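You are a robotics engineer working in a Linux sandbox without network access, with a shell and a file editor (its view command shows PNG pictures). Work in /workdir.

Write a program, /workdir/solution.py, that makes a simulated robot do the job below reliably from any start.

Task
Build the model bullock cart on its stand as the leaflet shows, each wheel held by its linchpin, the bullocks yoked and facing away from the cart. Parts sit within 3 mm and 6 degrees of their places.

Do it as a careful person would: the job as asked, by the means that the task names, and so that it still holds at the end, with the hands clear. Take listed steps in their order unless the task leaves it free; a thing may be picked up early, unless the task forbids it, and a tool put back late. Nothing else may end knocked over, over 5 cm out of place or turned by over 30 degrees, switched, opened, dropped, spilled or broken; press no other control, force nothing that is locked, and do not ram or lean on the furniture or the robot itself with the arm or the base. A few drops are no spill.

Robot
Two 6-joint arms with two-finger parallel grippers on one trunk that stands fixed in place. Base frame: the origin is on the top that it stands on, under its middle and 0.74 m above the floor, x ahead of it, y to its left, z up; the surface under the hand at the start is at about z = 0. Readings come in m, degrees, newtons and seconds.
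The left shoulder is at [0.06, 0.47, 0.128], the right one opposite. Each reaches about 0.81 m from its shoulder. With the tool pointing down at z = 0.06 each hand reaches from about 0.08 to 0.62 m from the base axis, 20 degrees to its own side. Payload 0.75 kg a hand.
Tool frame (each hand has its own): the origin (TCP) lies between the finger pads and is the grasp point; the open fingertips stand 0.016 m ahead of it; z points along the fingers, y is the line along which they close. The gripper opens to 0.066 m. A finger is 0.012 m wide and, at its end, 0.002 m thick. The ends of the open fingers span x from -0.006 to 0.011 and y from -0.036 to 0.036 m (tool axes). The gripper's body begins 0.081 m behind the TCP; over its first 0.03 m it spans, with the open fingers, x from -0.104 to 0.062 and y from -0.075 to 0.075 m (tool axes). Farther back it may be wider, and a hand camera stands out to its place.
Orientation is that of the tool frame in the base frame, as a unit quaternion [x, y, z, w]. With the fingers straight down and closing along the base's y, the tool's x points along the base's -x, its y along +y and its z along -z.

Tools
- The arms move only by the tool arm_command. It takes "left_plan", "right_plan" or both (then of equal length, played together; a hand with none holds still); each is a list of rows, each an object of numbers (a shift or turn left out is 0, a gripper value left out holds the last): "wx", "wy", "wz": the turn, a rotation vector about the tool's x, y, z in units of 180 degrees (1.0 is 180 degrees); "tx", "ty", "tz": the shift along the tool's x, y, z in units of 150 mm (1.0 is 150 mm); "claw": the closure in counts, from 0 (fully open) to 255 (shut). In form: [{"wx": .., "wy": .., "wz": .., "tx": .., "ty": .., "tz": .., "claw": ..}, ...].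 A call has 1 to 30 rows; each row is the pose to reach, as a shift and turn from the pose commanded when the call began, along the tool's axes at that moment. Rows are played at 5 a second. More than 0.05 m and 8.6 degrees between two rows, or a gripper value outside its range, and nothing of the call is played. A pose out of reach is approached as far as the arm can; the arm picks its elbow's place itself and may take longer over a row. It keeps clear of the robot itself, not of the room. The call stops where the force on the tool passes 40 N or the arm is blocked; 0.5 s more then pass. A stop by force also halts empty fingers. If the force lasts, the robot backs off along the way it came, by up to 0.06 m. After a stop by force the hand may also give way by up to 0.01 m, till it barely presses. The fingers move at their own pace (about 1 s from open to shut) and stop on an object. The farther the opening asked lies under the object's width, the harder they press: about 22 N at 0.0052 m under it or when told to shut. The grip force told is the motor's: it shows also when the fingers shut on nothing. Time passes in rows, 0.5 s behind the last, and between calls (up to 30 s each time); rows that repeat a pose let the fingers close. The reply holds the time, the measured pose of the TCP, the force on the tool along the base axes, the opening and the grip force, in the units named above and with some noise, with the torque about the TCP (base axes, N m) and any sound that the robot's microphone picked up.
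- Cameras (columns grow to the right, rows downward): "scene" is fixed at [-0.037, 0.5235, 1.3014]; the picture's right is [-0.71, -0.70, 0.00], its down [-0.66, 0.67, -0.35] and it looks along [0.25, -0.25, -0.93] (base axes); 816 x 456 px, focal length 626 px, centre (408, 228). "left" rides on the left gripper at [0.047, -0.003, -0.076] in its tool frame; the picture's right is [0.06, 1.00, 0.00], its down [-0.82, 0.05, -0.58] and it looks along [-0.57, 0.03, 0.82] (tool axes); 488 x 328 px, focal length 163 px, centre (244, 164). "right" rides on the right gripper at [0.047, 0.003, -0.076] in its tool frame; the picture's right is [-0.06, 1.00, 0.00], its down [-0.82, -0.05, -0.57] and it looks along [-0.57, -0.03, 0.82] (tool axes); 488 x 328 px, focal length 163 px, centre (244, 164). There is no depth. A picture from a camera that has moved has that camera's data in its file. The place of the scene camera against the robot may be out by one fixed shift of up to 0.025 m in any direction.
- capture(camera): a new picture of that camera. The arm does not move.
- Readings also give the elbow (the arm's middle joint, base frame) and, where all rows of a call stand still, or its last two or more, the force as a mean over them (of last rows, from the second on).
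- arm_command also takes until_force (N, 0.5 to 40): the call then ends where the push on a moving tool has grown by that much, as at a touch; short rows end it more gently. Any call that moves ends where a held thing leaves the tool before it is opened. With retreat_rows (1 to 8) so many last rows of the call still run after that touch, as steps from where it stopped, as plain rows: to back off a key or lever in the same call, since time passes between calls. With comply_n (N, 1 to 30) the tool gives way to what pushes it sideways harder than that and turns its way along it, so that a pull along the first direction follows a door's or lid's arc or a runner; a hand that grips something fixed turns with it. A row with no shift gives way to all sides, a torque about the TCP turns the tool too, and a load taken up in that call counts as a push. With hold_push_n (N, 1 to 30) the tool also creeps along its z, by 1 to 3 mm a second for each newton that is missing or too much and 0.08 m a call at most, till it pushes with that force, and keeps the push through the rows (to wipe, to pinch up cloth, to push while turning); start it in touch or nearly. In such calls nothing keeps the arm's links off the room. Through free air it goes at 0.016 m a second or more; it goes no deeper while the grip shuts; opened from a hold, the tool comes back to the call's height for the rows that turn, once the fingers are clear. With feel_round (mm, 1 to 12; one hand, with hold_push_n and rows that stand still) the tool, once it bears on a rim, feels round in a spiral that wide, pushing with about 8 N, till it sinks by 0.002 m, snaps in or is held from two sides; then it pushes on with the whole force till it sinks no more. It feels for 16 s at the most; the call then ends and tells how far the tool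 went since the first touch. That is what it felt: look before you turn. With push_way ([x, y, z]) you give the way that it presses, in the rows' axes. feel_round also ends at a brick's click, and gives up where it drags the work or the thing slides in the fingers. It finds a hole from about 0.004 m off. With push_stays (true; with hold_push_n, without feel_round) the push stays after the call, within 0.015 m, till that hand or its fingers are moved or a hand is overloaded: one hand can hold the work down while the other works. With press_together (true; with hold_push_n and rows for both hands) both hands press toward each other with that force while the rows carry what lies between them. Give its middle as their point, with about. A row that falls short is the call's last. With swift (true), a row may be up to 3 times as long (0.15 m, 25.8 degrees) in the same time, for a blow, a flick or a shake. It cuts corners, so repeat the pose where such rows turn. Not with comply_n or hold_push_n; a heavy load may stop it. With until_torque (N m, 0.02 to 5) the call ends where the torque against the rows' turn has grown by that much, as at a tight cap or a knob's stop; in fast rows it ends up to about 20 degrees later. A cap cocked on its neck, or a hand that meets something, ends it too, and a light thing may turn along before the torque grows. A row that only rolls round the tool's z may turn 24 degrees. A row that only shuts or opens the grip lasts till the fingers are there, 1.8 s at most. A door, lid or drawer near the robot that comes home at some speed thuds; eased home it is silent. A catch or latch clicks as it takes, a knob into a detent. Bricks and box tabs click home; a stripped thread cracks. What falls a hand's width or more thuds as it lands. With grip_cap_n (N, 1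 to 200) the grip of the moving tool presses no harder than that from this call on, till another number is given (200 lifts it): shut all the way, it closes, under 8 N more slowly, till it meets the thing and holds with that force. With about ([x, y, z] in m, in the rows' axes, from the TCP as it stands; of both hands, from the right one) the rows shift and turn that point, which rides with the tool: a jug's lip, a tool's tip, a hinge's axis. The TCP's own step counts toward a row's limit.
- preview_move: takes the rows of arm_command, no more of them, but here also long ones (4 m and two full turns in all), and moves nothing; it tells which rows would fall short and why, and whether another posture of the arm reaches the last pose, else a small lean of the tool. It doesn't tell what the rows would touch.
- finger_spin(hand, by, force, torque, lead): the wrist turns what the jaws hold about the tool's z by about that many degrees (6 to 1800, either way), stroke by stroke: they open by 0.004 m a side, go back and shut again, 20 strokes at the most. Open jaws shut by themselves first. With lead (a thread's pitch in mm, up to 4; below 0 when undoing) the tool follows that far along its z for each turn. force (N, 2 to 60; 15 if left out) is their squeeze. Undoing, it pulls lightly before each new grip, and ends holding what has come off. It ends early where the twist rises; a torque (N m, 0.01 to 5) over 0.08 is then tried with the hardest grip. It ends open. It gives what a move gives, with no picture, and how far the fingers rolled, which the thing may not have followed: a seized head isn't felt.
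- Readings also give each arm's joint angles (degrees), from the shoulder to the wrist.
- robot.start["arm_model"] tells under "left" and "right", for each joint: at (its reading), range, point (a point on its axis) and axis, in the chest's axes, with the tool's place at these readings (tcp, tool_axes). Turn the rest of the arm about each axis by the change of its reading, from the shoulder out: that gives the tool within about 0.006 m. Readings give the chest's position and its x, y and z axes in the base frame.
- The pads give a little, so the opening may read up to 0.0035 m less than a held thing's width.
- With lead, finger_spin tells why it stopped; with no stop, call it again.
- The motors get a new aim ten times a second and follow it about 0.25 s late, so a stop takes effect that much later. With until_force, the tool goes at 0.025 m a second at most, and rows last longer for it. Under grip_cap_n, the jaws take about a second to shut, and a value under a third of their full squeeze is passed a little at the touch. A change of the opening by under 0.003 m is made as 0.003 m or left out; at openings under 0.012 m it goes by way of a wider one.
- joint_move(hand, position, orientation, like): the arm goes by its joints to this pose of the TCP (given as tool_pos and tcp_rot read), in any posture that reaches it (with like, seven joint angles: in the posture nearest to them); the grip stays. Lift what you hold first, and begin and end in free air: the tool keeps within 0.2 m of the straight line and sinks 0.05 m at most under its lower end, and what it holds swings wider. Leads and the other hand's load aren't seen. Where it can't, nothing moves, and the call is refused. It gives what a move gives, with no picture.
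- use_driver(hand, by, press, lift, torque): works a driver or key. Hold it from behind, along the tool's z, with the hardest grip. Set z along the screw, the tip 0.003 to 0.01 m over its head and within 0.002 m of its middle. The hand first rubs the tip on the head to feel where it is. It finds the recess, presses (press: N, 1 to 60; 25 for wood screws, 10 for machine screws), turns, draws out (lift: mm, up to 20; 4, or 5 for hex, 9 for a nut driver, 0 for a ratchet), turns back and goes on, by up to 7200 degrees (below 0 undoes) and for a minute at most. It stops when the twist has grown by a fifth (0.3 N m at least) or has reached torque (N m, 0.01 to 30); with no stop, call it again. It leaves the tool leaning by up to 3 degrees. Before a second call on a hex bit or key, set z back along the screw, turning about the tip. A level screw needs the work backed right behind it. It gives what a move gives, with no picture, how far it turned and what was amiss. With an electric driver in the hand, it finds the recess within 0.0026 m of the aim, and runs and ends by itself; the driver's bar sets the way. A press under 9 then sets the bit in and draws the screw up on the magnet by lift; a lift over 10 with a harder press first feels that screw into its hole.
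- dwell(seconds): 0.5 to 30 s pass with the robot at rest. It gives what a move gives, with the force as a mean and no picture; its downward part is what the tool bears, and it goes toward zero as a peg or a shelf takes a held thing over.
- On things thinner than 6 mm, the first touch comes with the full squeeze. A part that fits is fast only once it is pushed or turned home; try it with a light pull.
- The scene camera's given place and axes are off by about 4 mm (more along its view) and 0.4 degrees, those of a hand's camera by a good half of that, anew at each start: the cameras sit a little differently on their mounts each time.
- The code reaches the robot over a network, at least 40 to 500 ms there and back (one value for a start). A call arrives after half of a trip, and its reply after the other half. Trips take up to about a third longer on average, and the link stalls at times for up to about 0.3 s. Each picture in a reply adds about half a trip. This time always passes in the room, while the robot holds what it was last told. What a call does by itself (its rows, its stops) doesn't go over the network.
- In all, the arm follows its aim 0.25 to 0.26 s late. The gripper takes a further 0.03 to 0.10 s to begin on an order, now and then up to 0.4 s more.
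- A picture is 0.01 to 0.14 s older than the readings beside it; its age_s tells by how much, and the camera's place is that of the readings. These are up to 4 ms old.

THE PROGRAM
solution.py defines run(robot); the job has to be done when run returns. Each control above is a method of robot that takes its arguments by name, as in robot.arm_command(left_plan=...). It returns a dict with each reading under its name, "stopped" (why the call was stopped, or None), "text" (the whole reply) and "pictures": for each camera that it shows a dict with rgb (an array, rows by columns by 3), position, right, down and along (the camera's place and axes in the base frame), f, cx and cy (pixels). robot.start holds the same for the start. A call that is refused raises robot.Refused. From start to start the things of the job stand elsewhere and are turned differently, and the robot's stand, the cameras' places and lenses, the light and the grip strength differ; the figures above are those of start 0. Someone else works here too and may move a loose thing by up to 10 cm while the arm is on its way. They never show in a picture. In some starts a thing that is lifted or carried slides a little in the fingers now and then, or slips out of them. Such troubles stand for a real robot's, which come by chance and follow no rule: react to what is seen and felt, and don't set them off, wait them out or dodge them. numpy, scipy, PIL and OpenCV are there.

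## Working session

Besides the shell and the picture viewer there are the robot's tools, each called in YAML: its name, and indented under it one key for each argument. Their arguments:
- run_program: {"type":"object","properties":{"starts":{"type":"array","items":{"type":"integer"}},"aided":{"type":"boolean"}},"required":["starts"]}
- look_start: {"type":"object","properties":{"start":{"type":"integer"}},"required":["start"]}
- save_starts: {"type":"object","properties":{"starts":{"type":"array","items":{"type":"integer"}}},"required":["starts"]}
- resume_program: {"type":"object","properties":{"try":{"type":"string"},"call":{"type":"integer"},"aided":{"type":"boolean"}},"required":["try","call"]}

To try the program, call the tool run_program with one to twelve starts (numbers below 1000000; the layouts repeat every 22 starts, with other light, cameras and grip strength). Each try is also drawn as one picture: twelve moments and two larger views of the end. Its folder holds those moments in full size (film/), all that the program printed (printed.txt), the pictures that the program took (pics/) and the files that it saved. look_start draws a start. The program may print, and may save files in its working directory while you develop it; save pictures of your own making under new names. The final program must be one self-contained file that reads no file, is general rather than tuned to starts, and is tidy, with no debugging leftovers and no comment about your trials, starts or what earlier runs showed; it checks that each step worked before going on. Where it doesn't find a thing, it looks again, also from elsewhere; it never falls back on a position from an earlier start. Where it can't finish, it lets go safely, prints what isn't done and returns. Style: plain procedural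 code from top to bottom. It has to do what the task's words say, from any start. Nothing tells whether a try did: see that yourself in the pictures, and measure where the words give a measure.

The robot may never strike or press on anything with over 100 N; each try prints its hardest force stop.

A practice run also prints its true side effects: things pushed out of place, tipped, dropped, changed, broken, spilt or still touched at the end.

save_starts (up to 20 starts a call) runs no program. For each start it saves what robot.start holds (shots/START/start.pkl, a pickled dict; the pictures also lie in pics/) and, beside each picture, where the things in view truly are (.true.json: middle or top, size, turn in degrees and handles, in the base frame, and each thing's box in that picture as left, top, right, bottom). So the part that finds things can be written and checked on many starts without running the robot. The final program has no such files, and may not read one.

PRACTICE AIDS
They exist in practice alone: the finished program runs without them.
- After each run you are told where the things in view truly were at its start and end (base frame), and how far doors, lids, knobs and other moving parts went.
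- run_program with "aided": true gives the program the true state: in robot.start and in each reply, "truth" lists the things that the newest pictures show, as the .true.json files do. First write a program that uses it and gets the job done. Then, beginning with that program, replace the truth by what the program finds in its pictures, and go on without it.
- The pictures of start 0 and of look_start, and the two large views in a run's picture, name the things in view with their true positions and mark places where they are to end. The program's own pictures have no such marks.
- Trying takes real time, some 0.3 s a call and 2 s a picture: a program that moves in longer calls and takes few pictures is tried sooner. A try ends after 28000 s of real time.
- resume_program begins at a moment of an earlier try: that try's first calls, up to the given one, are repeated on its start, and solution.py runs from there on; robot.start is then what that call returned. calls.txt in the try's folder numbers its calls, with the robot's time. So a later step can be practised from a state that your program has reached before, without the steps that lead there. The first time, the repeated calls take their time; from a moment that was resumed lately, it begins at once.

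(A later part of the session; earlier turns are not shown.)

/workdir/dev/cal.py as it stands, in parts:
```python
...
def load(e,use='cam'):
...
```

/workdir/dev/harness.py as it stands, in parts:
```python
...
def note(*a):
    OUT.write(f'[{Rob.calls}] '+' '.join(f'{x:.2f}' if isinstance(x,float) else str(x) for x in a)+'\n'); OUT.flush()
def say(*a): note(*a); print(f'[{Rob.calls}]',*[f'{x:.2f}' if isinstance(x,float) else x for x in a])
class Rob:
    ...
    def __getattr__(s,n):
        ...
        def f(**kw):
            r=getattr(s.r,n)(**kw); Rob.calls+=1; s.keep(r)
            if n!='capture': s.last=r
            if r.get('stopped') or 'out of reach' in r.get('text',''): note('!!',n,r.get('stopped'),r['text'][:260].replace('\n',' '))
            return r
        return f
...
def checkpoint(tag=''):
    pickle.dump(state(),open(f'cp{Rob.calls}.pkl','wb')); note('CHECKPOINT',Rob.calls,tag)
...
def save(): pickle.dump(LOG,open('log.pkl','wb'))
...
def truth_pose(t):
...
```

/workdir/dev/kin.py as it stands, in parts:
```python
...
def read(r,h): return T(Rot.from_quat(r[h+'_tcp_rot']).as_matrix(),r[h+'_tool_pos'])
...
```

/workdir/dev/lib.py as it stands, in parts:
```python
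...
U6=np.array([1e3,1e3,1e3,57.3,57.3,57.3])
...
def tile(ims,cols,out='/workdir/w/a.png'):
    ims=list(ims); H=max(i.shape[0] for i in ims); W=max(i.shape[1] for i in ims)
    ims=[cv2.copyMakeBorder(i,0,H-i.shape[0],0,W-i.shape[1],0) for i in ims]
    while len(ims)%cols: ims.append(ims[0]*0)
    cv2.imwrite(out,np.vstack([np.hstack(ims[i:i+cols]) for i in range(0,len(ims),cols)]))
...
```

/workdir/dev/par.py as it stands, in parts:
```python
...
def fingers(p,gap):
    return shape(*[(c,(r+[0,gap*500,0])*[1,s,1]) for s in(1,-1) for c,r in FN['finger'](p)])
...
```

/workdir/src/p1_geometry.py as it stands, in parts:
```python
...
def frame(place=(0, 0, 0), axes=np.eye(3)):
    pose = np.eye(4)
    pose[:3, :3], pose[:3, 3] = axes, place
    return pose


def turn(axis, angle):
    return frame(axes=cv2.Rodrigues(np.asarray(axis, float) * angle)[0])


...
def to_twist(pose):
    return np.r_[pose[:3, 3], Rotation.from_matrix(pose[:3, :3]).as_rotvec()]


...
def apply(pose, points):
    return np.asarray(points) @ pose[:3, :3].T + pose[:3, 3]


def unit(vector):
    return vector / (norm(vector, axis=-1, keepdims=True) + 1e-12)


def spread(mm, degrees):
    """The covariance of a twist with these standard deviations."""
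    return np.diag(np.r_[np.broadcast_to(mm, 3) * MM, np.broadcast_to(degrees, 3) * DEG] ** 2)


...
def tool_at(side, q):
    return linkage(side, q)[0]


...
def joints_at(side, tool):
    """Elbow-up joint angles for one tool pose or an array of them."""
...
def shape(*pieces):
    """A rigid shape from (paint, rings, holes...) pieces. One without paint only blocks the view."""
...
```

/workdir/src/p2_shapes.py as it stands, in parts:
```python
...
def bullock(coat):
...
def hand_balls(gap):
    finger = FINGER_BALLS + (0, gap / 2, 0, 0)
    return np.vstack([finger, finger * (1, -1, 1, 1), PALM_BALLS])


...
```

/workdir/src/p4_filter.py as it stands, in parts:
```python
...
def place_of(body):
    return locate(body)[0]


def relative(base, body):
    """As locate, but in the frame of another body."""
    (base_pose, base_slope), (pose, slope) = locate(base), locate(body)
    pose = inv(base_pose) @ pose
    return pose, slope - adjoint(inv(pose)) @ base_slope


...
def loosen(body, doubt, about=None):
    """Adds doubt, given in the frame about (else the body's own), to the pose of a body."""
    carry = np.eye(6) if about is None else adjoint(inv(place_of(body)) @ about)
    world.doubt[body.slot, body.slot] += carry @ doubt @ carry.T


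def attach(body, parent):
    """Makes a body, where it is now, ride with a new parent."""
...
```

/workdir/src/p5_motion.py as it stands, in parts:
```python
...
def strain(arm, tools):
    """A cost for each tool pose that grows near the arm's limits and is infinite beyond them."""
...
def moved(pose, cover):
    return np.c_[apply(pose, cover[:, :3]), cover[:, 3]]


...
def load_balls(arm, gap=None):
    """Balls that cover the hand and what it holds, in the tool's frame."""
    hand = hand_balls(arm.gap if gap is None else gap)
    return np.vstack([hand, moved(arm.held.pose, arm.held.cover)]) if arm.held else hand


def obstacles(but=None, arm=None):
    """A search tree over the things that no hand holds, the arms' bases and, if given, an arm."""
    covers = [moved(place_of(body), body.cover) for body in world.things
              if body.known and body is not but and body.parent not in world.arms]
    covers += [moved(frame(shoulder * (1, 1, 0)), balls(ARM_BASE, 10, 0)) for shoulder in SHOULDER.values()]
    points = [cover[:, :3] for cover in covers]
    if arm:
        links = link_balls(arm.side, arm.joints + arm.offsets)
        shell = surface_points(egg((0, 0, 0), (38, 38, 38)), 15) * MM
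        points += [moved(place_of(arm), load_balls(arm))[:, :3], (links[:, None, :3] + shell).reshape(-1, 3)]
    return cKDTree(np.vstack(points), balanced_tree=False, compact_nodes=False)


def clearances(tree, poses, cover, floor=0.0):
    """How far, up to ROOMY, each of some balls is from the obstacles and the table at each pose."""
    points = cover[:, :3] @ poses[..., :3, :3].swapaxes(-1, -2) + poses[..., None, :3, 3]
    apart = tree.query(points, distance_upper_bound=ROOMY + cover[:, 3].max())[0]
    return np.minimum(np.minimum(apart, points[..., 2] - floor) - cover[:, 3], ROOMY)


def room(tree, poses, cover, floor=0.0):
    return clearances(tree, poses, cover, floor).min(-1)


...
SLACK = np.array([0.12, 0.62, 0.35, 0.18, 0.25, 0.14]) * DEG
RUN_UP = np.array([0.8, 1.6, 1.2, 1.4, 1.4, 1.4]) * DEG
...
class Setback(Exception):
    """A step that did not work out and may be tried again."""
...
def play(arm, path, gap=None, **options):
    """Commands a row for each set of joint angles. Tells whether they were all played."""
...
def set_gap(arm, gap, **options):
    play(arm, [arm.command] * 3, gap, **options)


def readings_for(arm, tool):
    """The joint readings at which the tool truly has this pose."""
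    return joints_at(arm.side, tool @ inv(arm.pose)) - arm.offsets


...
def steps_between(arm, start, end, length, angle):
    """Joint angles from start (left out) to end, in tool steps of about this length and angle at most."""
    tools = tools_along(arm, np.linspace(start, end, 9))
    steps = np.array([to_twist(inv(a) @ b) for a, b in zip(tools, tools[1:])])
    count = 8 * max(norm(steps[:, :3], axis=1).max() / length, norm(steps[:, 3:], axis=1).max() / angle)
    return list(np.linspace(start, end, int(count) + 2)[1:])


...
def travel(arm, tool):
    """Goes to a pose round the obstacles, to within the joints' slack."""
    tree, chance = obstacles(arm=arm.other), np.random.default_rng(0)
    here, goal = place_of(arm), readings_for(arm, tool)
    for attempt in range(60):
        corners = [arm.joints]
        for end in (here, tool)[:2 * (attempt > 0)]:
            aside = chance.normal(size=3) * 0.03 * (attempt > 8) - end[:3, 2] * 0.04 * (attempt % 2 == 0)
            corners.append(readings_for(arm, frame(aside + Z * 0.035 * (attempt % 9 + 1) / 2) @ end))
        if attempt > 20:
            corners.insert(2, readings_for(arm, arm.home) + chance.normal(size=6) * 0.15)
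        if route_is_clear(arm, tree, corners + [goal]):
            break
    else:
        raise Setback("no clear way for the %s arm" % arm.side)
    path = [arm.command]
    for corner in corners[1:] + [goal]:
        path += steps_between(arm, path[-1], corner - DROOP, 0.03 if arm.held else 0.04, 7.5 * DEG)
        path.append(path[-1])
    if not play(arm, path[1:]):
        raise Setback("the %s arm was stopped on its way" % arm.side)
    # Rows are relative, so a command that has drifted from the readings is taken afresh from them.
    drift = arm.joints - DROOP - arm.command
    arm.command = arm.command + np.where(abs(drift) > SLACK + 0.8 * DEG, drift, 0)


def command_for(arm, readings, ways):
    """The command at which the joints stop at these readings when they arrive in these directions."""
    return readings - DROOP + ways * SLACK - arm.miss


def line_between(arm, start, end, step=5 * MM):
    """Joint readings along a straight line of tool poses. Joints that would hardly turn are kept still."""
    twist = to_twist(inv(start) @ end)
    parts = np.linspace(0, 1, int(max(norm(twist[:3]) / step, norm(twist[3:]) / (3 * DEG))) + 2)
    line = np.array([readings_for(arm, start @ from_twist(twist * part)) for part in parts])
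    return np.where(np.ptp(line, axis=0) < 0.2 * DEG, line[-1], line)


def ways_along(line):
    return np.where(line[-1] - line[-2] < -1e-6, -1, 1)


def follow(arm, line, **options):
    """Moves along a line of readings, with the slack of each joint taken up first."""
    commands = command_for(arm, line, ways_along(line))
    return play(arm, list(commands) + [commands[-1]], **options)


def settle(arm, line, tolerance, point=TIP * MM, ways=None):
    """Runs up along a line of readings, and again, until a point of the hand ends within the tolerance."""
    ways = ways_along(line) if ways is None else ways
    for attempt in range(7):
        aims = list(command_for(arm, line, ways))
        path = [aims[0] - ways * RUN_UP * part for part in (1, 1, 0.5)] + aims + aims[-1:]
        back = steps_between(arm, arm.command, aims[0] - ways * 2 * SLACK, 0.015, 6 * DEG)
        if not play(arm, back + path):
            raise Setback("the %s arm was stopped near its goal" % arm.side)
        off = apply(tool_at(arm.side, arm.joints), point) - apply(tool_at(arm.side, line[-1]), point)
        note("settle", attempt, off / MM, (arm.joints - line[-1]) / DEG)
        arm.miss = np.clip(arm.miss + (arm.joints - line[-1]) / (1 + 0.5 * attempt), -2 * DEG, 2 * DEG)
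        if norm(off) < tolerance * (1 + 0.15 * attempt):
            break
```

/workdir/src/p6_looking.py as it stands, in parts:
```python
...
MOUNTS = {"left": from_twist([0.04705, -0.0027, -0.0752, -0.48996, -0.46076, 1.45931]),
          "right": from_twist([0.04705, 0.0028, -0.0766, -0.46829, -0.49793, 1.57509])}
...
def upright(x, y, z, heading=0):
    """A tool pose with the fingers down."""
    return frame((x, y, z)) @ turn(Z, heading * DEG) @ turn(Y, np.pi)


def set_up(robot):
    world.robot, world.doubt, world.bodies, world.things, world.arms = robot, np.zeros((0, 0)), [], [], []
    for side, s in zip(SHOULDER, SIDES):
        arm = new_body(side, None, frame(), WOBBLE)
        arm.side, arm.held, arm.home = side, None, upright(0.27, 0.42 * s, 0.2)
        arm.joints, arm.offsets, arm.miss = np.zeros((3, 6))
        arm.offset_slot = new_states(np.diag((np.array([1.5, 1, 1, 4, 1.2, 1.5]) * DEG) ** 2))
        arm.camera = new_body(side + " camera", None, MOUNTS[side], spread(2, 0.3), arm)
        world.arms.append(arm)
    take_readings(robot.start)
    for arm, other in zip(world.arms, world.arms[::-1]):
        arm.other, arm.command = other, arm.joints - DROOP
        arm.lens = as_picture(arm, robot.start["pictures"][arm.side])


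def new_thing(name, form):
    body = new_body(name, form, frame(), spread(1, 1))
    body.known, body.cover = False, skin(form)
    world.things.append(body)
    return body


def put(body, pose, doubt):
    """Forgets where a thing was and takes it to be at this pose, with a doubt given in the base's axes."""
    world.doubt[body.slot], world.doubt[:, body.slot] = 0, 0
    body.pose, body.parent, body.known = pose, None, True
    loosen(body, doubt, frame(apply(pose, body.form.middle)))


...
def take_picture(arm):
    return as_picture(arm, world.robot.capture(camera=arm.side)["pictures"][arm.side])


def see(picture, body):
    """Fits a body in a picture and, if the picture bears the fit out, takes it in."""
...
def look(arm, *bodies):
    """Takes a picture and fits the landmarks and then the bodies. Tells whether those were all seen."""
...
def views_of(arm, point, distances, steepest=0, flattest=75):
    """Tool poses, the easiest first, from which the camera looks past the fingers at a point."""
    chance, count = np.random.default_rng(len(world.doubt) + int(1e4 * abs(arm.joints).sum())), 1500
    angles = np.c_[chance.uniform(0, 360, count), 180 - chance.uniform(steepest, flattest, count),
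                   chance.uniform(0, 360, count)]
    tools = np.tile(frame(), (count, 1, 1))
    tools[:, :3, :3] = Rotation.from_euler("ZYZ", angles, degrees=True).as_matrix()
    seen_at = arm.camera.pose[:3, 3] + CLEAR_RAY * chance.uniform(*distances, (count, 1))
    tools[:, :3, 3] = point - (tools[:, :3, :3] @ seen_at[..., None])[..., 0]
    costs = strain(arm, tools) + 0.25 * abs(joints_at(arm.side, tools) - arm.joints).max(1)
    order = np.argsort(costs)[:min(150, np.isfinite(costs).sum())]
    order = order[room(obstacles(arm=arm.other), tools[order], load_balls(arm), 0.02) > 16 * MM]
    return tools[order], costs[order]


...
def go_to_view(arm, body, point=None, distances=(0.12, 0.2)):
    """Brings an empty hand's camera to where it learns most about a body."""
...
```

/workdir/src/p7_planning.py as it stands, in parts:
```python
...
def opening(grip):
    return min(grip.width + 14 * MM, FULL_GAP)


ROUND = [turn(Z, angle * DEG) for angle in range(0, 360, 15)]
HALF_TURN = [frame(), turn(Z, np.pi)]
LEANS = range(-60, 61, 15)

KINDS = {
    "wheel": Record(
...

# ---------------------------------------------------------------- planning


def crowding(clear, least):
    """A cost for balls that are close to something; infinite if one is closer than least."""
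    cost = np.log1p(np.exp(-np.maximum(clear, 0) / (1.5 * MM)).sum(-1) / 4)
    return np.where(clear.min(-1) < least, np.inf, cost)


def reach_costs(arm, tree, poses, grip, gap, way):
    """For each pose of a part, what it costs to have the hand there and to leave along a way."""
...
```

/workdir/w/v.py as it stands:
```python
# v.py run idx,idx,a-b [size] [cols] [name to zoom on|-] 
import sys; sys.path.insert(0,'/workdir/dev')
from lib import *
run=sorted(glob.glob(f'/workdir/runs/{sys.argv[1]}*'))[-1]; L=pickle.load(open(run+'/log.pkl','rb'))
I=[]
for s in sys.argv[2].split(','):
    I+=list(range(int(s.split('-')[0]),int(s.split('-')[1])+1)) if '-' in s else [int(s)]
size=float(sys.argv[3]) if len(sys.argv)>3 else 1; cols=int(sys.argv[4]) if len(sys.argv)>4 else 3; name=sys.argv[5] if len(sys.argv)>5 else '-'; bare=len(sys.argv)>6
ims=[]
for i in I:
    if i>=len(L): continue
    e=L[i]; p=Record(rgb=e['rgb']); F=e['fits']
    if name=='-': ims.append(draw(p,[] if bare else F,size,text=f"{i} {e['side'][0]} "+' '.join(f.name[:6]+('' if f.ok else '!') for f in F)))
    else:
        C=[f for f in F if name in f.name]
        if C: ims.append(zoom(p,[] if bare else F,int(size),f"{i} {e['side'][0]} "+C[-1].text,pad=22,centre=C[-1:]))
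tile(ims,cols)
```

run_program:
  starts: [0]
  aided: true

```text
start 0: the program ran to its end; ended at 226 s after 120 calls; force stops 0; side effects: none; picture: runs/009_start0/film.png
truly, at the start (base frame, m): cart stand middle [0.328, 0.199, 0.04], turned -86.0 degrees; cart wheel middle [0.405, 0.525, 0.044], turned 0.0 degrees; brass linchpin middle [0.191, 0.578, 0.006], turned 168.0 degrees; cart side rail middle [0.416, -0.087, 0.026], turned -91.0 degrees; cart wheel middle [0.405, 0.45, 0.044], turned 0.0 degrees; brass linchpin middle [0.265, 0.47, 0.023], turned -90.0 degrees; cart side rail middle [0.415, -0.142, 0.026], turned -91.0 degrees; white toy bullock middle [0.394, 0.37, 0.047], turned -90.0 degrees; black toy bullock middle [0.417, -0.027, 0.047], turned -91.0 degrees; cart bed middle [0.354, 0.04, 0.035], turned -91.0 degrees; cart yoke middle [0.266, -0.088, 0.027], turned -91.0 degrees; cart body board middle [0.347, -0.04, 0.011], turned -91.0 degrees; cart leaflet middle [0.607, 0.179, 0.133], turned -91.0 degrees; green cloth middle [0.388, -0.278, 0.024], its own corners [[0.387, -0.268, 0.001], [0.304, -0.326, 0.002], [0.439, -0.246, 0.033], [0.515, -0.295, 0.001]], 17% lying open; cart wheel board middle [0.345, 0.45, 0.007], turned -90.0 degrees; yellow plug middle [0.259, -0.392, 0.02], turned -90.0 degrees
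truly, at the end (base frame, m): cart stand middle [0.328, 0.199, 0.04], turned -86.0 degrees; cart wheel middle [0.396, 0.158, 0.057], turned -26.0 degrees; brass linchpin middle [0.191, 0.578, 0.006], turned 168.0 degrees; cart side rail middle [0.416, -0.087, 0.026], turned -91.0 degrees; cart wheel middle [0.39, 0.248, 0.057], turned -176.0 degrees; brass linchpin middle [0.265, 0.47, 0.023], turned -90.0 degrees; cart side rail middle [0.415, -0.142, 0.026], turned -91.0 degrees; white toy bullock middle [0.394, 0.37, 0.047], turned -90.0 degrees; black toy bullock middle [0.417, -0.027, 0.047], turned -91.0 degrees; cart bed middle [0.354, 0.04, 0.035], turned -91.0 degrees; cart yoke middle [0.266, -0.088, 0.027], turned -91.0 degrees; yellow plug middle [0.259, -0.434, 0.02], turned -90.0 degrees; yellow plug middle [0.259, -0.392, 0.02], turned -90.0 degrees; green plug middle [0.259, -0.476, 0.02], turned -90.0 degrees; cart leaflet middle [0.607, 0.179, 0.133], turned -91.0 degrees; green plug middle [0.259, -0.518, 0.02], turned -90.0 degrees
.67  0.36 -0.42  4.39  0.1   0.73] [-3.09  1.2  -1.31 -0.12 -0.08  0.02]
[24] right [-0.34 -0.5   0.25  0.87  0.86  1.04] [ 0.91 -1.02  0.38 -0.16 -0.1   0.18]
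[29] pick 0.03
[35] at grasp [ 0.39  0.97  0.14  0.11  0.32 -0.17] [1.02 0.12 0.4  0.16 1.31 0.17]
[36] gap 0.01 22.60
[37] shut [ 0.24  0.03  1.15 -0.64  0.18 -0.18] [1.23 0.15 0.53 0.3  1.63 0.29]
[39] lifted [ 0.11 -0.15  1.09 -0.72  0.19  0.15] [1.63 0.16 0.67 0.32 2.18 0.31] 0.01
[39] place 0.01 [-1.   -0.06  0.   -0.06  1.    0.01 -0.    0.01 -1.  ]
[44] standoff [ -2.17   4.85 -49.12  -0.04  -1.31  -0.24] [0.21 0.22 0.21 0.26 0.27 1.87]
[50] hover [ -0.28  -0.25 -38.85   0.13  -0.01  -0.49] [0.17 0.17 0.16 0.2  0.2  1.6 ]
[56] hover [ -0.2   -0.06 -38.03  -0.12   0.17  -0.  ] [0.15 0.16 0.15 0.17 0.16 1.42]
[59] in 26 [ -0.22  -0.03 -32.43   1.96   0.7   -0.28] hand [ 0.48  0.1   1.02  1.11 -1.13  0.01] stand [ 0.25 -0.06 -0.01  0.    0.   -0.19] [-10.6, 8.9, -0.6]
[62] in 12 [ -1.53   0.14 -13.74   0.98  -0.07   0.23] hand [-1.58  0.13  0.98  1.76 -1.17  0.03] stand [-0.09  0.02 -0.01  0.01  0.   -0.15] [-7.7, 4.8, -2.1]
[65] in 0 [-0.37 -0.32 -0.25  0.21 -0.63  0.42] hand [-1.77  0.29  1.19  1.81 -0.8  -0.28] stand [ 0.08 -0.05 -0.01  0.01  0.   -0.03] [-9.2, 7.3, -1.6]
[69] released [-0.66 -0.42  0.22 -0.07 -0.31  1.14] [0.17 0.17 0.17 0.22 0.22 1.79]
[74] pick 0.08
[80] at grasp [ 0.68 -0.23 -0.17 -0.03 -0.14  0.09] [0.72 0.11 0.4  0.18 1.34 0.18]
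[81] gap 0.00 22.00
[82] shut [ 0.98  0.05  0.45  0.13  0.19 -0.05] [0.86 0.13 0.5  0.29 1.65 0.28]
[84] lifted [ 0.76 -0.03  0.52  0.27  0.37  0.13] [1.12 0.13 0.59 0.28 2.17 0.28] 0.00
[84] place 0.12 [-1.   -0.06  0.01 -0.06  1.   -0.01 -0.01 -0.01 -1.  ]
[88] standoff [-5.05  1.35 54.41 -0.43 -1.1   0.15] [0.28 0.33 0.21 0.22 0.23 2.09]
[97] hover [-0.   -0.07 38.42 -0.01 -0.05 -0.31] [0.21 0.27 0.17 0.16 0.18 1.94]
[106] hover [ 0.28  0.22 39.09 -0.    0.06 -0.17] [0.19 0.23 0.15 0.14 0.15 1.81]
[109] in 26 [ 0.16  0.9  25.7   0.72  0.22 -0.03] hand [ 1.46 -0.06  0.12  1.   -0.22  0.13] stand [ 0.1   0.07 -0.02  0.   -0.    0.02] [12.5, -11.4, -1.3]
[112] in 12 [ 0.49  0.12 12.05  0.17  0.07  0.11] hand [ 1.71 -0.05 -0.13  1.06 -0.52  0.19] stand [-0.13 -0.11 -0.09 -0.   -0.    0.03] [11.6, -11.4, -0.7]
[115] in 0 [ 0.48  0.2   0.88 -0.58 -0.2  -0.88] hand [ 2.05 -0.01  0.11  0.27 -1.44 -0.1 ] stand [ 0.2  -0.18 -0.11 -0.   -0.   -0.1 ] [13.0, -11.7, -1.8]
[119] released [-0.15 -0.68  1.4  -0.73 -0.46  0.02] [0.25 0.26 0.17 0.19 0.22 2.68]
```

```bash
cd /workdir; grep -v CHECK runs/009_start0/notes.txt | grep -E "settle|REJECT|!!|gap" | cut -c1-150 | head -50; python3 w/v.py 009 14,15,18,19,24,25,26,27 330 4 wheel
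```

```text
[33] settle 0 [ 0.72 -1.29  0.41] [-0.45 -0.04 -0.06  0.41 -0.13  0.58]
[34] settle 1 [-0.51  0.7  -0.24] [ 0.19  0.13 -0.11 -0.11  0.3   0.07]
[36] gap 0.01 22.60
[42] !! arm_command None t: 68.5 left_tool_pos: [0.3851, 0.2959, 0.107] left_tcp_rot: [-0.059, 0.998, -0.027, -0.014] left_force: [0.1, 0.7, 2.4] left
[45] settle 0 [-2.35  0.22 -0.67] [-0.21 -0.19  0.39  0.12 -0.02 -0.4 ]
[46] settle 1 [-0.42 -0.05 -1.25] [ 0.06  0.16  0.05 -0.16 -0.03 -0.02]
[47] settle 2 [-0.37 -0.4   0.52] [-0.04 -0.19  0.15 -0.07 -0.13  0.07]
[48] settle 3 [-0.06  0.25 -0.28] [-0.02  0.02  0.03  0.08 -0.01 -0.08]
[51] settle 0 [0.35 0.35 0.66] [-0.01 -0.05 -0.08  0.14  0.09 -0.15]
[52] settle 1 [ 0.48 -0.59 -0.21] [ 0.16  0.02  0.04 -0.36 -0.21  0.35]
[53] settle 2 [-0.51  0.35 -0.5 ] [ 0.08  0.21 -0.17 -0.12  0.34  0.39]
[54] settle 3 [-0.22 -0.44 -0.02] [ 0.01 -0.04  0.06 -0.14 -0.08 -0.12]
[78] settle 0 [3.75 1.62 1.61] [ 0.02  0.3  -0.77  0.24  0.13  0.14]
[79] settle 1 [-0.67 -0.16  0.12] [-0.   -0.25  0.31 -0.02 -0.25  0.05]
[81] gap 0.00 22.00
[89] settle 0 [-5.1  -1.43 -6.31] [-0.43  0.31  0.76 -0.24 -0.47 -0.28]
[90] settle 1 [ 0.49  2.16 -0.34] [ 0.21  0.09 -0.09  0.04  0.39 -0.13]
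[91] settle 2 [-0.09  0.76 -0.25] [ 0.04 -0.05  0.13  0.05 -0.01  0.06]
[92] settle 3 [-0.05  0.95 -0.44] [ 0.1  -0.    0.09 -0.04  0.06  0.02]
[93] settle 4 [ 0.09 -0.58  0.36] [-0.02  0.33 -0.61 -0.03  0.59 -0.02]
[94] settle 5 [-0.12 -0.15 -0.65] [-0.01 -0.1   0.3  -0.04 -0.38  0.05]
[95] settle 6 [ 0.12  0.1  -0.15] [ 0.03 -0.    0.03 -0.03 -0.04  0.07]
[98] settle 0 [0.33 1.08 0.17] [ 0.07 -0.34  0.53  0.09 -0.47  0.14]
[99] settle 1 [-0.72 -0.76 -0.11] [-0.12  0.22 -0.35 -0.    0.39 -0.19]
[100] settle 2 [ 1.04 -0.63 -0.11] [ 0.11  0.2  -0.31 -0.16  0.06  0.2 ]
[101] settle 3 [-0.56  0.13 -0.01] [ 0.   -0.07  0.13 -0.08 -0.03  0.09]
[102] settle 4 [-0.8   0.39 -0.52] [-0.07 -0.11  0.29  0.08 -0.15 -0.02]
[103] settle 5 [-0.23  0.49 -0.41] [ 0.06  0.08 -0.05 -0.09  0.17  0.25]
[104] settle 6 [ 0.38 -0.78  0.3 ] [ 0.04  0.23 -0.44 -0.16  0.31  0.01]
```

View /workdir/w/a.png

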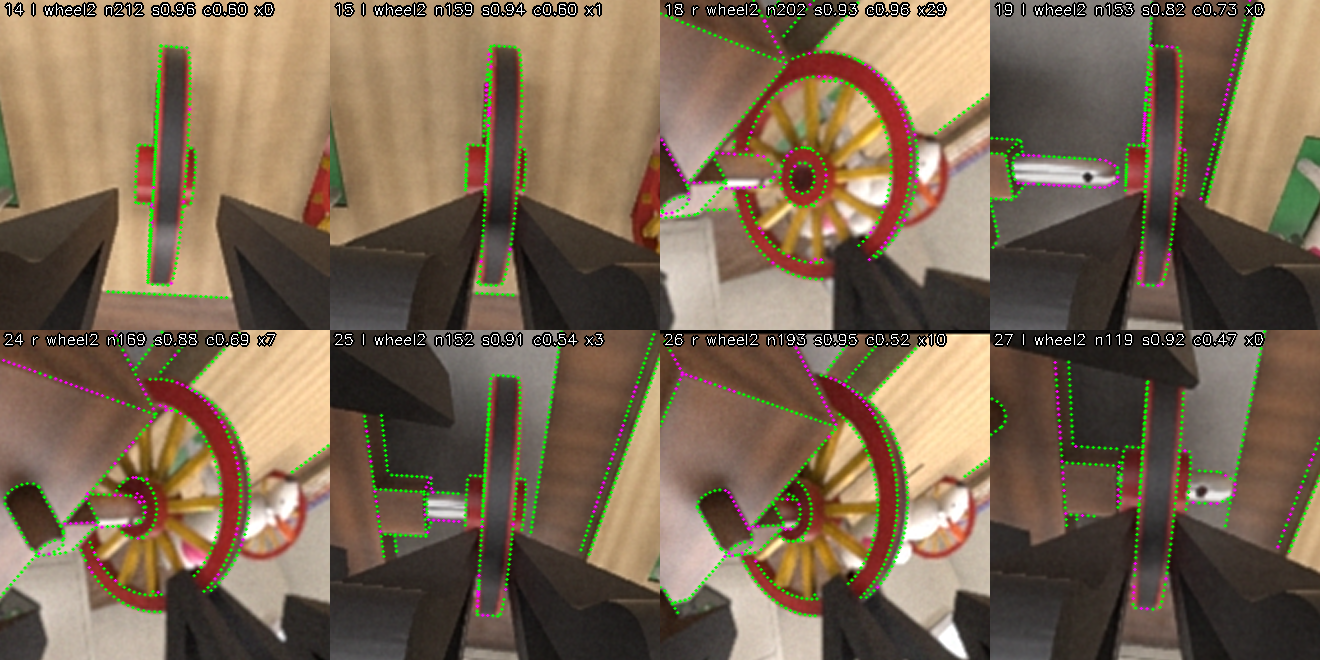

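```bash
cd /workdir; python3 - <<'E'
s=open('src/p5_motion.py').read()
s=s.replace('''        points += [moved(place_of(arm), load_balls(arm))[:, :3], (links[:, None, :3] + shell).reshape(-1, 3)]
''','''        points.append((links[:, None, :3] + shell).reshape(-1, 3))
        points += [apply(tool, load_balls(arm)[:, :3]) for tool in [place_of(arm)] + arm.bound_for]
''').replace('''the arms' bases and, if given, an arm."""''','''the arms' bases and an arm with its next poses."""''')
a=s.index('def settle(')
s=s[:a]+'''def off_line(arm, line, points):
    """How far some points of the hand are from the end of a line; along the line it counts less."""
    here, before, end = (apply(tool_at(arm.side, q), points) for q in (arm.joints, line[-2], line[-1]))
    way = unit(end - before)
    return norm(here - end - 0.75 * way * ((here - end) * way).sum(1, keepdims=True), axis=1).max()


def settle(arm, line, points, tolerance, ways=None):
    """Runs up along a line of readings, and again, until some points of the hand end within the tolerance."""
    ways = ways_along(line) if ways is None else ways
    for attempt in range(8):
        aims = list(command_for(arm, line, ways))
        path = [aims[0] - ways * RUN_UP * part for part in (1, 1, 0.5)] + aims + aims[-1:]
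        back = steps_between(arm, arm.command, aims[0] - ways * 2 * SLACK, 0.015, 6 * DEG)
        if not play(arm, back + path):
            raise Setback("the %s arm was stopped near its goal" % arm.side)
        note("settle", attempt, off_line(arm, line, points) / MM, (arm.joints - line[-1]) / DEG, ways)
        arm.miss = np.clip(arm.miss + (arm.joints - line[-1]) / (1 + 0.7 * attempt), -2 * DEG, 2 * DEG)
        if off_line(arm, line, points) < tolerance * (1 + 0.15 * attempt):
            break


def shift(arm, way):
    """Moves the hand straight by a short way in the base frame."""
    here = place_of(arm)
    return follow(arm, line_between(arm, here, frame(way) @ here))


def park(arm):
    if norm(place_of(arm)[:3, 3] - arm.home[:3, 3]) > 0.03:
        travel(arm, arm.home)
'''
open('src/p5_motion.py','w').write(s)
s=open('src/p6_looking.py').read()
s=s.replace("arm.side, arm.held, arm.home = side, None, upright(0.27, 0.42 * s, 0.2)","arm.side, arm.held, arm.bound_for, arm.home = side, None, [], upright(0.27, 0.42 * s, 0.2)")
s=s.replace("    world.robot, world.doubt, world.bodies, world.things, world.arms = robot, np.zeros((0, 0)), [], [], []\n","    world.robot, world.chance, world.doubt = robot, np.random.default_rng(1), np.zeros((0, 0))\n    world.bodies, world.things, world.arms = [], [], []\n")
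s=s.replace("    chance, count = np.random.default_rng(len(world.doubt) + int(1e4 * abs(arm.joints).sum())), 1500\n","    chance, count = world.chance, 2500\n")
open('src/p6_looking.py','w').write(s)
s=open('src/p5_motion.py').read()
s=s.replace("    tree, chance = obstacles(arm=arm.other), np.random.default_rng(0)\n","    tree, chance = obstacles(arm=arm.other), world.chance\n")
open('src/p5_motion.py','w').write(s)
s=open('dev/harness.py').read()
s=s.replace("r['text'][:260].replace('\\n',' ')","' '.join(l for l in r['text'].split('\\n') if not l.startswith(('left_','right_','chest')))[:400]")
open('dev/harness.py','w').write(s)

s=open('src/p7_planning.py').read()
a=s.index('KINDS = {'); b=s.index('# ---------------------------------------------------------------- planning')
s=s[:a]+'''# twins: turns after which a part looks the same. feet: points that enter its seat first.
# depth: how far they go in, in mm.
KINDS = {
    "wheel": Record(
        twins=ROUND + [turn(Y, np.pi) @ spin for spin in ROUND], feet=[(0, 0, 0)], depth=35.5,
        grips=grips((0, 36.5, 0), Z, -Y, 8, [0], 14)),
    "pin": Record(
        twins=ROUND, feet=[(0, 0, 0)], depth=12.5,
        grips=grips((0, 0, 29), Y, -Z, 11.5, [0, 15, 30], 5) + grips((0, 0, 29), Y, -Z, 11.5, [45, 55], 2.5, 0.5)
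        + grips((0, 0, 30), Y, -Z, 11.5, [70, 90], 3, 0.3) + grips((0, 0, 14), Y, -Z, 5.5, [90, 110], 3.5, 0.5)),
    "bullock": Record(
        twins=[frame()], feet=[(-30, 0, 0), (30, 0, 0)], depth=8,
        grips=grips((-8, 0, 52), Y, -Z, 25.5, LEANS, 6)),
    "bed": Record(
        twins=[frame()], feet=[(x, 0, 0) for x in PEGS_X], depth=11.5,
        grips=grips((-14, 0, 7), Y, -Z, 56, LEANS, 5)),
    "rail": Record(
        twins=HALF_TURN, feet=[(-42, 0, 0), (42, 0, 0)], depth=8,
        grips=grips((0, 0, 40), Y, -Z, 5, LEANS, 8) + grips((28, 0, 40), Y, -Z, 5, LEANS, 8, 0.5)),
    "doll": Record(
        twins=ROUND, feet=[(0, 0, 0)], depth=8,
        grips=grips((0, 0, 21), Y, -Z, 14, [0, 15, 30, 45, 60], 4)),
    "yoke": Record(
        twins=HALF_TURN + [frame(10 * MM * Z) @ turn(axis, np.pi) for axis in (X, Y)], feet=[(0, 0, 0)], depth=14,
        grips=grips((0, 0, 6), X, -Z, 13, [0, 15, 30, 45], 4) + grips((0, 25, 6), X, -Z, 13, LEANS, 4, 0.5)),
}


def new_part(name, kind, form, base, place, way=Z):
    """A part with its seat on a base; way is the direction in which it would come off."""
    part = new_thing(name, form)
    part.kind, part.base, part.way, part.done, part.tries = KINDS[kind], base, way, False, 0
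    part.seat = frame(np.array(place) * MM) @ turn(X, np.pi / 2 if kind == "wheel" else 0)
    part.twins, part.depth, part.passes = np.array(part.kind.twins), part.kind.depth * MM, None
    return part


def list_things():
    """The things of the job; the parts come in the leaflet's order."""
    stand = new_thing("stand", STAND)
    world.landmarks = [stand, new_thing("left board", BOARD), new_thing("right board", BOARD)]
    new_thing("leaflet", LEAFLET)
    sides = (("left", 1), ("right", -1))
    parts = [new_part(side + " wheel", "wheel", WHEEL, stand, (AXLE_X, 44.3 * s, AXLE_Z), s * Y) for side, s in sides]
    parts += [new_part(side + " linchpin", "pin", PIN, stand, (AXLE_X, PIN_Y * s, 50.5)) for side, s in sides]
    parts += [new_part(coat + " bullock", "bullock", bullock(coat), stand, (72, y, 8))
              for coat, y in (("white", -32), ("black", 32))]
    bed = new_part("bed", "bed", BED, stand, (0, 0, 68))
    parts += [bed] + [new_part(side + " rail", "rail", RAIL, bed, (-75, 22 * s, 4)) for side, s in sides]
    parts += [new_part("doll", "doll", DOLL, bed, (-14, 0, 4)), new_part("yoke", "yoke", YOKE, bed, (97.2, 0, 12))]
    world.stand, world.parts = stand, parts


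def misfit(part):
    """How far a part is out of its seat along its way and across it, and by what angle it is turned."""
    pose, seats = relative(part.base, part)[0], part.seat @ part.twins
    seat = seats[(seats[:, :3, :3] * pose[:3, :3]).sum((1, 2)).argmax()]
    off = apply(pose, part.form.middle) - apply(seat, part.form.middle)
    turned = to_twist(inv(seat) @ pose)[3:]
    out = off @ part.way
    return out, norm(off - out * part.way), norm(turned[:2] if len(part.twins) >= len(ROUND) else turned)


def is_seated(part):
    out, across, angle = misfit(part)
    return abs(out) < 2.2 * MM and across < 2.2 * MM and angle < 5 * DEG


'''+s[b:]+'''

def seat_costs(arm, part, grip, tree):
    base = place_of(part.base)
    way = base[:3, :3] @ part.way * (part.depth + STAND_OFF)
    return reach_costs(arm, tree, base @ part.seat @ part.twins, grip, grip.width + LET_GO, way)


def pass_costs(part, give):
    """For each grip and twin, what it costs to take the part from a hand that has the grip give."""
    tree = cKDTree(hand_balls(opening(give))[:, :3])
    costs = np.full((len(part.kind.grips), len(part.twins)), np.inf)
    for row, take in zip(costs, part.kind.grips):
        tools = inv(give.tool) @ part.twins @ take.tool
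        apart = tools[:, 2, 2] < np.cos(55 * DEG)
        if apart.any():
            clear = clearances(tree, tools[apart], hand_balls(opening(take))[::2], -9)
            clear[:, -len(PALM_BALLS) // 2:] -= 12 * MM
            row[apart] = PASS_COST + take.cost + crowding(clear, 2.5 * MM) + 0.3 * abs(tools[apart, 2, 2] + 0.2)
    return costs


def costs_to_finish(part, passes):
    """For each arm and grip, the cost of seating the part after at most so many hand-overs."""
    tree, grips = obstacles(part), part.kind.grips
    costs = {arm: np.array([seat_costs(arm, part, grip, tree).min() for grip in grips]) for arm in world.arms}
    if passes and part.passes is None:
        part.passes = np.array([pass_costs(part, give).min(1) for give in grips])
    for _ in range(passes):
        costs = {arm: np.minimum(costs[arm], (part.passes + costs[arm.other]).min(1)) for arm in world.arms}
    return costs


def vary(costs, part):
    """After failures, the choice is left more and more to chance."""
    return costs + world.chance.uniform(0, min(0.5 * part.tries, 2), np.shape(costs))


def plan_pick(part, way):
    """The arm and the grip with which to take a part that lies still."""
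    tree, poses = obstacles(), place_of(part) @ part.twins
    picks = np.array([[reach_costs(arm, tree, poses, grip, opening(grip), way) for grip in part.kind.grips]
                      for arm in world.arms])
    for passes in (0, 2):
        finish = costs_to_finish(part, passes)
        costs = vary(picks + np.array([finish[arm] for arm in world.arms])[..., None], part)
        if costs.min() < PASS_COST + 1.5:
            break
    if np.isinf(costs.min()):
        raise Setback("no way to take the " + part.name)
    a, g, t = np.unravel_index(costs.argmin(), costs.shape)
    note("plan", part.name, world.arms[a].side, g, t, picks[a, g, t], costs.min(), passes)
    return world.arms[a], twin_grip(part, g, t)


def twin_grip(part, g, t):
    grip = part.kind.grips[g]
    return Record(tool=part.twins[t] @ grip.tool, width=grip.width)


def plan_held(arm, part):
    """Either the twin as which to seat a held part, or else the grip with which the other hand is to take it."""
    grip = Record(tool=inv(part.pose), width=part.width, cost=0)
    seats = vary(seat_costs(arm, part, grip, obstacles()), part)
    if seats.min() > PASS_COST + 1:
        passes = vary(pass_costs(part, grip) + costs_to_finish(part, 2)[arm.other][:, None], part)
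        note("held", seats.min(), passes.min(), np.unravel_index(passes.argmin(), passes.shape))
        if passes.min() < seats.min():
            return None, twin_grip(part, *np.unravel_index(passes.argmin(), passes.shape))
    if np.isinf(seats.min()):
        raise Setback("no way to seat the " + part.name)
    note("seat", arm.side, seats.min())
    return part.twins[seats.argmin()], None


def meeting_places(giver, part, grip):
    """Poses of a held part, the best first, at which the other hand can take it with a grip."""
    count = 20000
    poses = np.tile(frame(), (count, 1, 1))
    poses[:, :3, :3] = Rotation.random(count, random_state=world.chance).as_matrix()
    poses[:, :3, 3] = world.chance.uniform((0.24, -0.08, 0.15), (0.38, 0.08, 0.24), (count, 3))
    gives, takes = poses @ inv(part.pose), poses @ grip.tool
    facing = (takes[:, 1, 2] - gives[:, 1, 2]) * np.sign(SHOULDER[giver.side][1])
    costs = strain(giver, gives) + strain(giver.other, takes) - facing + 0.5 * (gives[:, 2, 2] + takes[:, 2, 2])
    costs += 0.1 * abs(joints_at(giver.side, gives) - giver.joints).max(1)
    best, tree = np.argsort(costs)[:min(40, np.isfinite(costs).sum())], obstacles()
    clear = np.minimum(room(tree, gives[best], load_balls(giver), 0.05),
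                       room(tree, takes[best], hand_balls(opening(grip)), 0.05))
    return poses[best[clear > 20 * MM]]
'''
s=s.replace('''# ---------------------------------------------------------------- planning

''','''# ---------------------------------------------------------------- planning

STAND_OFF, LET_GO, PASS_COST = 16 * MM, 7 * MM, 2.5
''')
open('src/p7_planning.py','w').write(s)
E
cat > src/p8_actions.py <<'E'


# ---------------------------------------------------------------- taking, passing and seating a part

FINGERTIPS = np.array([TIP]) * MM


def slipped(arm, size):
    """Allows for the held part having shifted between the fingers."""
    doubt = spread((0.6, 0.2, 0.6), (0.7, 1.5, 0.7)) * size**2
    loosen(arm.held, doubt, place_of(arm) @ frame((TIP - 5 * Z) * MM))


def has_hold(arm, width):
    return max(width - 5 * MM, 1 * MM) < arm.gap < width + 3 * MM


def watch(arm, size, watcher=None):
    """Measures how the part lies in the hand, with its own camera and perhaps the other's."""
    part, seen = arm.held, False
    if arm.gap < 0.8 * MM:
        raise Setback("the %s is no longer held" % part.name)
    slipped(arm, size)
    for camera in [arm, watcher] if watcher else [arm]:
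        picture = take_picture(camera)
        for body in world.landmarks:
            if body.known and body is not part:
                see(picture, body)
        for wider in (0, 2, 7):
            slipped(arm, wider)
            if see(picture, part):
                seen = True
                break
            if seen:
                break
    return seen


def close_on(arm, part, grip, way):
    """Brings the open hand in along a way to a grip on the part, and shuts it."""
    def tool():
        return place_of(part) @ grip.tool

    set_gap(arm, opening(grip))
    travel(arm, frame(way) @ tool())
    if not look(arm, part):
        raise Setback("the %s is not where it was" % part.name)
    for attempt in range(3):
        line = line_between(arm, frame(way) @ tool(), tool())
        if off_line(arm, line, FINGERTIPS) < 1.1 * MM:
            break
        settle(arm, line, FINGERTIPS, 0.7 * MM)
        look(arm, part)
    note("at grip", to_twist(inv(tool()) @ place_of(arm)) * U6)
    set_gap(arm, 0)
    note("gap", arm.gap / MM, grip.width / MM)
    if not has_hold(arm, grip.width):
        set_gap(arm, opening(grip))
        shift(arm, way)
        raise Setback("the fingers missed the " + part.name)
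    attach(part, arm)
    arm.held, part.width = part, grip.width


def pick(part):
    way = Z * 30 * MM
    arm, grip = plan_pick(part, way)
    park(arm.other)
    if go_to_view(arm, part):
        look(arm, part)
    close_on(arm, part, grip, way)
    shift(arm, way)
    watch(arm, 2)
    note("lifted", to_twist(inv(grip.tool) @ inv(part.pose)) * U6, arm.gap / MM)


def hand_over(giver, part, grip):
    taker = giver.other
    places = meeting_places(giver, part, grip)
    if not len(places):
        raise Setback("no place to pass the " + part.name)
    park(taker)
    travel(giver, places[0] @ inv(part.pose))
    watch(giver, 1)
    width = part.width
    close_on(taker, part, grip, -(places[0] @ grip.tool)[:3, 2] * 30 * MM)
    giver.held = None
    set_gap(giver, width + 12 * MM)
    shift(giver, -place_of(giver)[:3, 2] * 35 * MM)
    watch(taker, 2, giver)
    note("passed", to_twist(inv(grip.tool) @ inv(part.pose)) * U6, taker.gap / MM)


def way_in(arm, part, tool_for):
    """Lines of readings: one that ends just before the seat, and one on from there into it."""
    reach = max(part.depth - 13 * MM, -1.5 * MM)
    if abs(part.way[2]) < 0.5:
        before = tool_for(part.depth + 3 * MM)
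        return (line_between(arm, tool_for(part.depth + STAND_OFF), before, 3 * MM),
                line_between(arm, before, tool_for(reach), 2.5 * MM))
    # Going down by the shoulder alone leaves the other joints where they have settled.
    tool = tool_for(part.depth - 0.7 * MM)
    rim, down = readings_for(arm, tool), np.eye(6)[1] * MM / norm((tool[:3, 3] - SHOULDER[arm.side])[:2])
    inside = line_between(arm, tool_for(part.depth - 4 * MM), tool_for(reach), 2.5 * MM)
    return rim - np.outer((14, 14, 11, 8, 4.5), down), np.vstack([rim - 2 * down, rim + down, inside])


def seat(arm, part, twin):
    nudge = np.zeros(3)

    def tool_for(out):
        return place_of(part.base) @ frame(part.way * out + nudge) @ part.seat @ twin @ inv(part.pose)

    park(arm.other)
    travel(arm, tool_for(part.depth + STAND_OFF))
    watch(arm, 1.5)
    arm.bound_for = [tool_for(part.depth * k) for k in (0, 0.5, 1)]
    mouth = apply(tool_for(part.depth) @ part.pose, np.mean(part.kind.feet, 0) * MM)
    watcher = arm.other if go_to_view(arm.other, part, mouth) else None
    arm.bound_for = []
    checkpoint("standoff")
    for attempt in range(5):
        for aiming in range(5):
            watch(arm, 0.3, watcher)
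            before, inside = way_in(arm, part, tool_for)
            feet = apply(part.pose, np.array(part.kind.feet) * MM)
            note("aim", off_line(arm, before, feet) / MM, np.array(misfit(part)) * U6[1:4])
            if aiming and off_line(arm, before, feet) < (0.35 + 0.1 * aiming) * MM:
                break
            settle(arm, before, feet, 0.3 * MM, ways_along(inside))
        follow(arm, inside)
        for push in range(3):
            loosen(world.stand, spread((0.3, 0.3, 0), (0, 0, 0.15)))
            watch(arm, 2, watcher)
            out, across, angle = misfit(part)
            note("entered", out / MM, across / MM, angle / DEG, "hand", to_twist(inv(tool_for(0)) @ place_of(arm)) * U6)
            if out < 1.2 * MM or out > part.depth - 2.5 * MM:
                break
            follow(arm, line_between(arm, place_of(arm), tool_for(-1.5 * MM * (1 + push)), 2.5 * MM))
        if out < min(3 * MM, part.depth / 2):
            break
        shift(arm, place_of(part.base)[:3, :3] @ part.way * (part.depth + 8 * MM - out))
        nudge = np.cross(part.way, world.chance.normal(size=3)) * 0.2 * MM * attempt
    else:
        raise Setback("the %s does not go in" % part.name)
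    attach(part, part.base)
    arm.held = None
    set_gap(arm, part.width + LET_GO)
    shift(arm, Z * 30 * MM)
    loosen(part, spread(1, 2))
    look(arm, part)
    if watcher:
        look(watcher, part)
    note("released", np.array(misfit(part)) * U6[1:4])
    part.done = is_seated(part)


def build_in(part):
    while not part.done and part.tries < 3:
        holder = part.parent if part.parent in world.arms else None
        try:
            if not holder:
                pick(part)
                continue
            twin, grip = plan_held(holder, part)
            if grip:
                hand_over(holder, part, grip)
            else:
                seat(holder, part, twin)
                part.tries += 1
        except Setback as setback:
            say(setback)
            part.tries += 1
        checkpoint(part.name)
E
cat >> dev/harness.py <<'E'
lib.say=say; lib.checkpoint=checkpoint
def init_truth(robot,extra=[]):
    T=sorted(list(robot.start['truth'])+extra,key=lambda t:t['centre'][1])
    names={'cart stand':['stand'],'cart wheel board':['left board'],'cart body board':['right board'],'cart leaflet':['leaflet'],'cart wheel':['left wheel','right wheel'],'brass linchpin':['left linchpin','right linchpin'],'white toy bullock':['white bullock'],'black toy bullock':['black bullock'],'cart bed':['bed'],'cart side rail':['left rail','right rail'],'green peg doll':['doll'],'cart yoke':['yoke']}
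    B={b.name:b for b in world.things}
    for t in T:
        if names.get(t['name']):
            b=B[names[t['name']].pop(0)]; put(b,truth_pose(t),spread((2,2,.3),(.05,.05,1)) if b in world.landmarks else spread(1.5,1.5))
    return B
def calib():
    for a,pts in zip(world.arms,([(.33,.2,.02),(.35,.42,.02),(.3,.3,.02),(.35,.1,.02)],[(.35,-.04,.02),(.35,.12,.02),(.3,-.1,.02)])):
        see(take_picture(a),a); park(a.other)
        for p in pts:
            V,c=views_of(a,np.array(p),(.22,.3),10,45); travel(a,V[min(5,len(V)-1)]); look(a)
        set_gap(a,.02); see(take_picture(a),a); set_gap(a,.066)
        note(a.side,a.offsets/DEG,to_twist(inv(MOUNTS[a.side])@a.camera.pose)*U6)
E
cat > solution.py <<'E'
import sys; sys.path.insert(0,'/workdir/dev')
from harness import *
def run(robot):
  try:
    robot=Rob(robot); set_up(robot); list_things()
    B=init_truth(robot,[dict(name='green peg doll',centre=[.182,.403,.021],yaw=0,tilt=0)]); calib(); checkpoint('calibrated')
    for p in world.parts:
        t=time.process_time(); build_in(p); say(p.name,p.done,p.tries,np.array(misfit(p))*U6[1:4],time.process_time()-t)
        if p.parent in world.arms: break
        if p.name=='bed': world.landmarks.append(p)
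    for a in world.arms: park(a)
  finally: save()
E
cat > dev/t6.py <<'E'
from harness import *
import json
class R: start=pickle.load(open('/workdir/shots/0/start.pkl','rb'))
R.start['truth']=json.load(open('/workdir/shots/0/pics/000_left.true.json'))['things']
set_up(R); list_things(); B=init_truth(R,[dict(name='green peg doll',centre=[.182,.403,.021],yaw=0,tilt=0)])
for p in world.parts:
    t=time.time()
    try:
        arm,g=plan_pick(p,Z*.03)
        for k in range(3):
            p.parent=arm; p.pose=inv(g.tool); p.width=g.width; arm.held=p
            tw,g2=plan_held(arm,p)
            if not g2: break
            print(len(meeting_places(arm,p,g2)),'places'); arm.held=None; arm=arm.other; g=g2
        arm.held=None
    except Setback as e: print(e)
    p.parent=p.base; p.pose=p.seat; print('   ',p.name,round(time.time()-t,1))
E
cd dev; python3 t6.py
```

```text
[0] plan left wheel left 0 24 0.34 0.37 0
[0] seat left 0.04
    left wheel 0.2
[0] plan right wheel left 0 24 0.34 0.34 0
[0] seat left 0.01
    right wheel 0.2
[0] plan left linchpin left 2 5 0.21 0.75 0
[0] seat left 0.54
    left linchpin 0.8
[0] plan right linchpin left 9 6 1.91 3.45 0
[0] seat left 1.04
    right linchpin 0.5
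[0] plan white bullock left 9 0 0.16 0.17 0
[0] seat left 0.01
    white bullock 0.2
no way to take the black bullock
    black bullock 0.3
[0] plan bed left 8 0 0.65 0.69 0
[0] seat left 0.03
    bed 0.1
[0] plan left rail right 28 1 0.78 4.00 2
[0] held inf 3.22 (np.int64(2), np.int64(1))
40 places
[0] seat left 0.45
    left rail 1.2
[0] plan right rail left 0 0 1.45 2.30 0
[0] seat left 0.85
    right rail 0.4
[0] plan doll left 2 22 0.28 0.37 0
[0] seat left 0.09
    doll 0.6
[0] plan yoke left 3 1 0.34 1.10 0
[0] seat left 0.76
    yoke 0.3
```

```bash
cd /workdir/dev; cat > t7.py <<'E'
exec(open('t6.py').read().split('for p in world.parts')[0])
p=B['black bullock']; tree=obstacles(); way=Z*.03
print(place_of(p))
for arm in world.arms:
    print([round(float(reach_costs(arm,tree,place_of(p)@p.twins,g,opening(g),way).min()),1) for g in p.kind.grips])
    print([round(float(seat_costs(arm,p,g,obstacles(p)).min()),1) for g in p.kind.grips])
g=p.kind.grips[8]; H=hand_balls(opening(g)); c=clearances(tree,place_of(p)@g.tool,H); print(c.min()*1e3,H[c.argmin()]*1e3,apply(place_of(p)@g.tool,H[c.argmin(),:3]))
E
python3 t7.py
```

```text
[[-1.   -0.02  0.    0.43]
 [ 0.02 -1.    0.   -0.03]
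 [ 0.    0.    1.    0.  ]
 [ 0.    0.    0.    1.  ]]
[inf, inf, inf, inf, inf, inf, inf, inf, inf, inf, inf, inf, 0.6, 0.6, 0.7, 0.7, inf, 1.0]
[inf, inf, 0.5, inf, 0.2, 0.2, 0.1, 0.1, 0.0, 0.0, 0.1, 0.1, inf, inf, inf, inf, inf, inf]
[inf, inf, inf, inf, inf, inf, inf, inf, inf, inf, 0.3, 0.4, 0.4, 0.4, 0.7, 0.6, inf, 1.0]
[inf, inf, inf, inf, inf, inf, inf, inf, inf, inf, inf, inf, inf, inf, inf, inf, inf, inf]
7.7584149999062 [  0.63 -20.1   11.21   0.  ] [ 0.43 -0.01  0.05]
```

```bash
cd /workdir; python3 - <<'E'
s=open('src/p7_planning.py').read()
s=s.replace('''        grips=grips((-8, 0, 52), Y, -Z, 25.5, LEANS, 6)),''','''        grips=grips((-8, 0, 52), Y, -Z, 25.5, LEANS, 6) + grips((10, 0, 52), Y, -Z, 23, [0, 15, 30, 45], 5, 0.7)
        + grips((-18, 0, 52), Y, -Z, 23, [0, -15, -30, -45, -60], 5, 0.7)
        + [grip for s in SIDES for grip in grips((-8, 0, 52), unit(Y + 0.25 * s * Z), unit(0.25 * s * Y - Z), 26,
                                                 range(-30, 31, 15), 8, 0.8)]),''')
open('src/p7_planning.py','w').write(s)
E
cd dev; python3 t6.py | grep -A2 black
```

```text
[0] plan black bullock left 43 0 1.23 2.16 0
[0] seat left 0.13
    black bullock 0.5
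[0] plan bed left 8 0 0.65 0.69 0
[0] seat left 0.03
```

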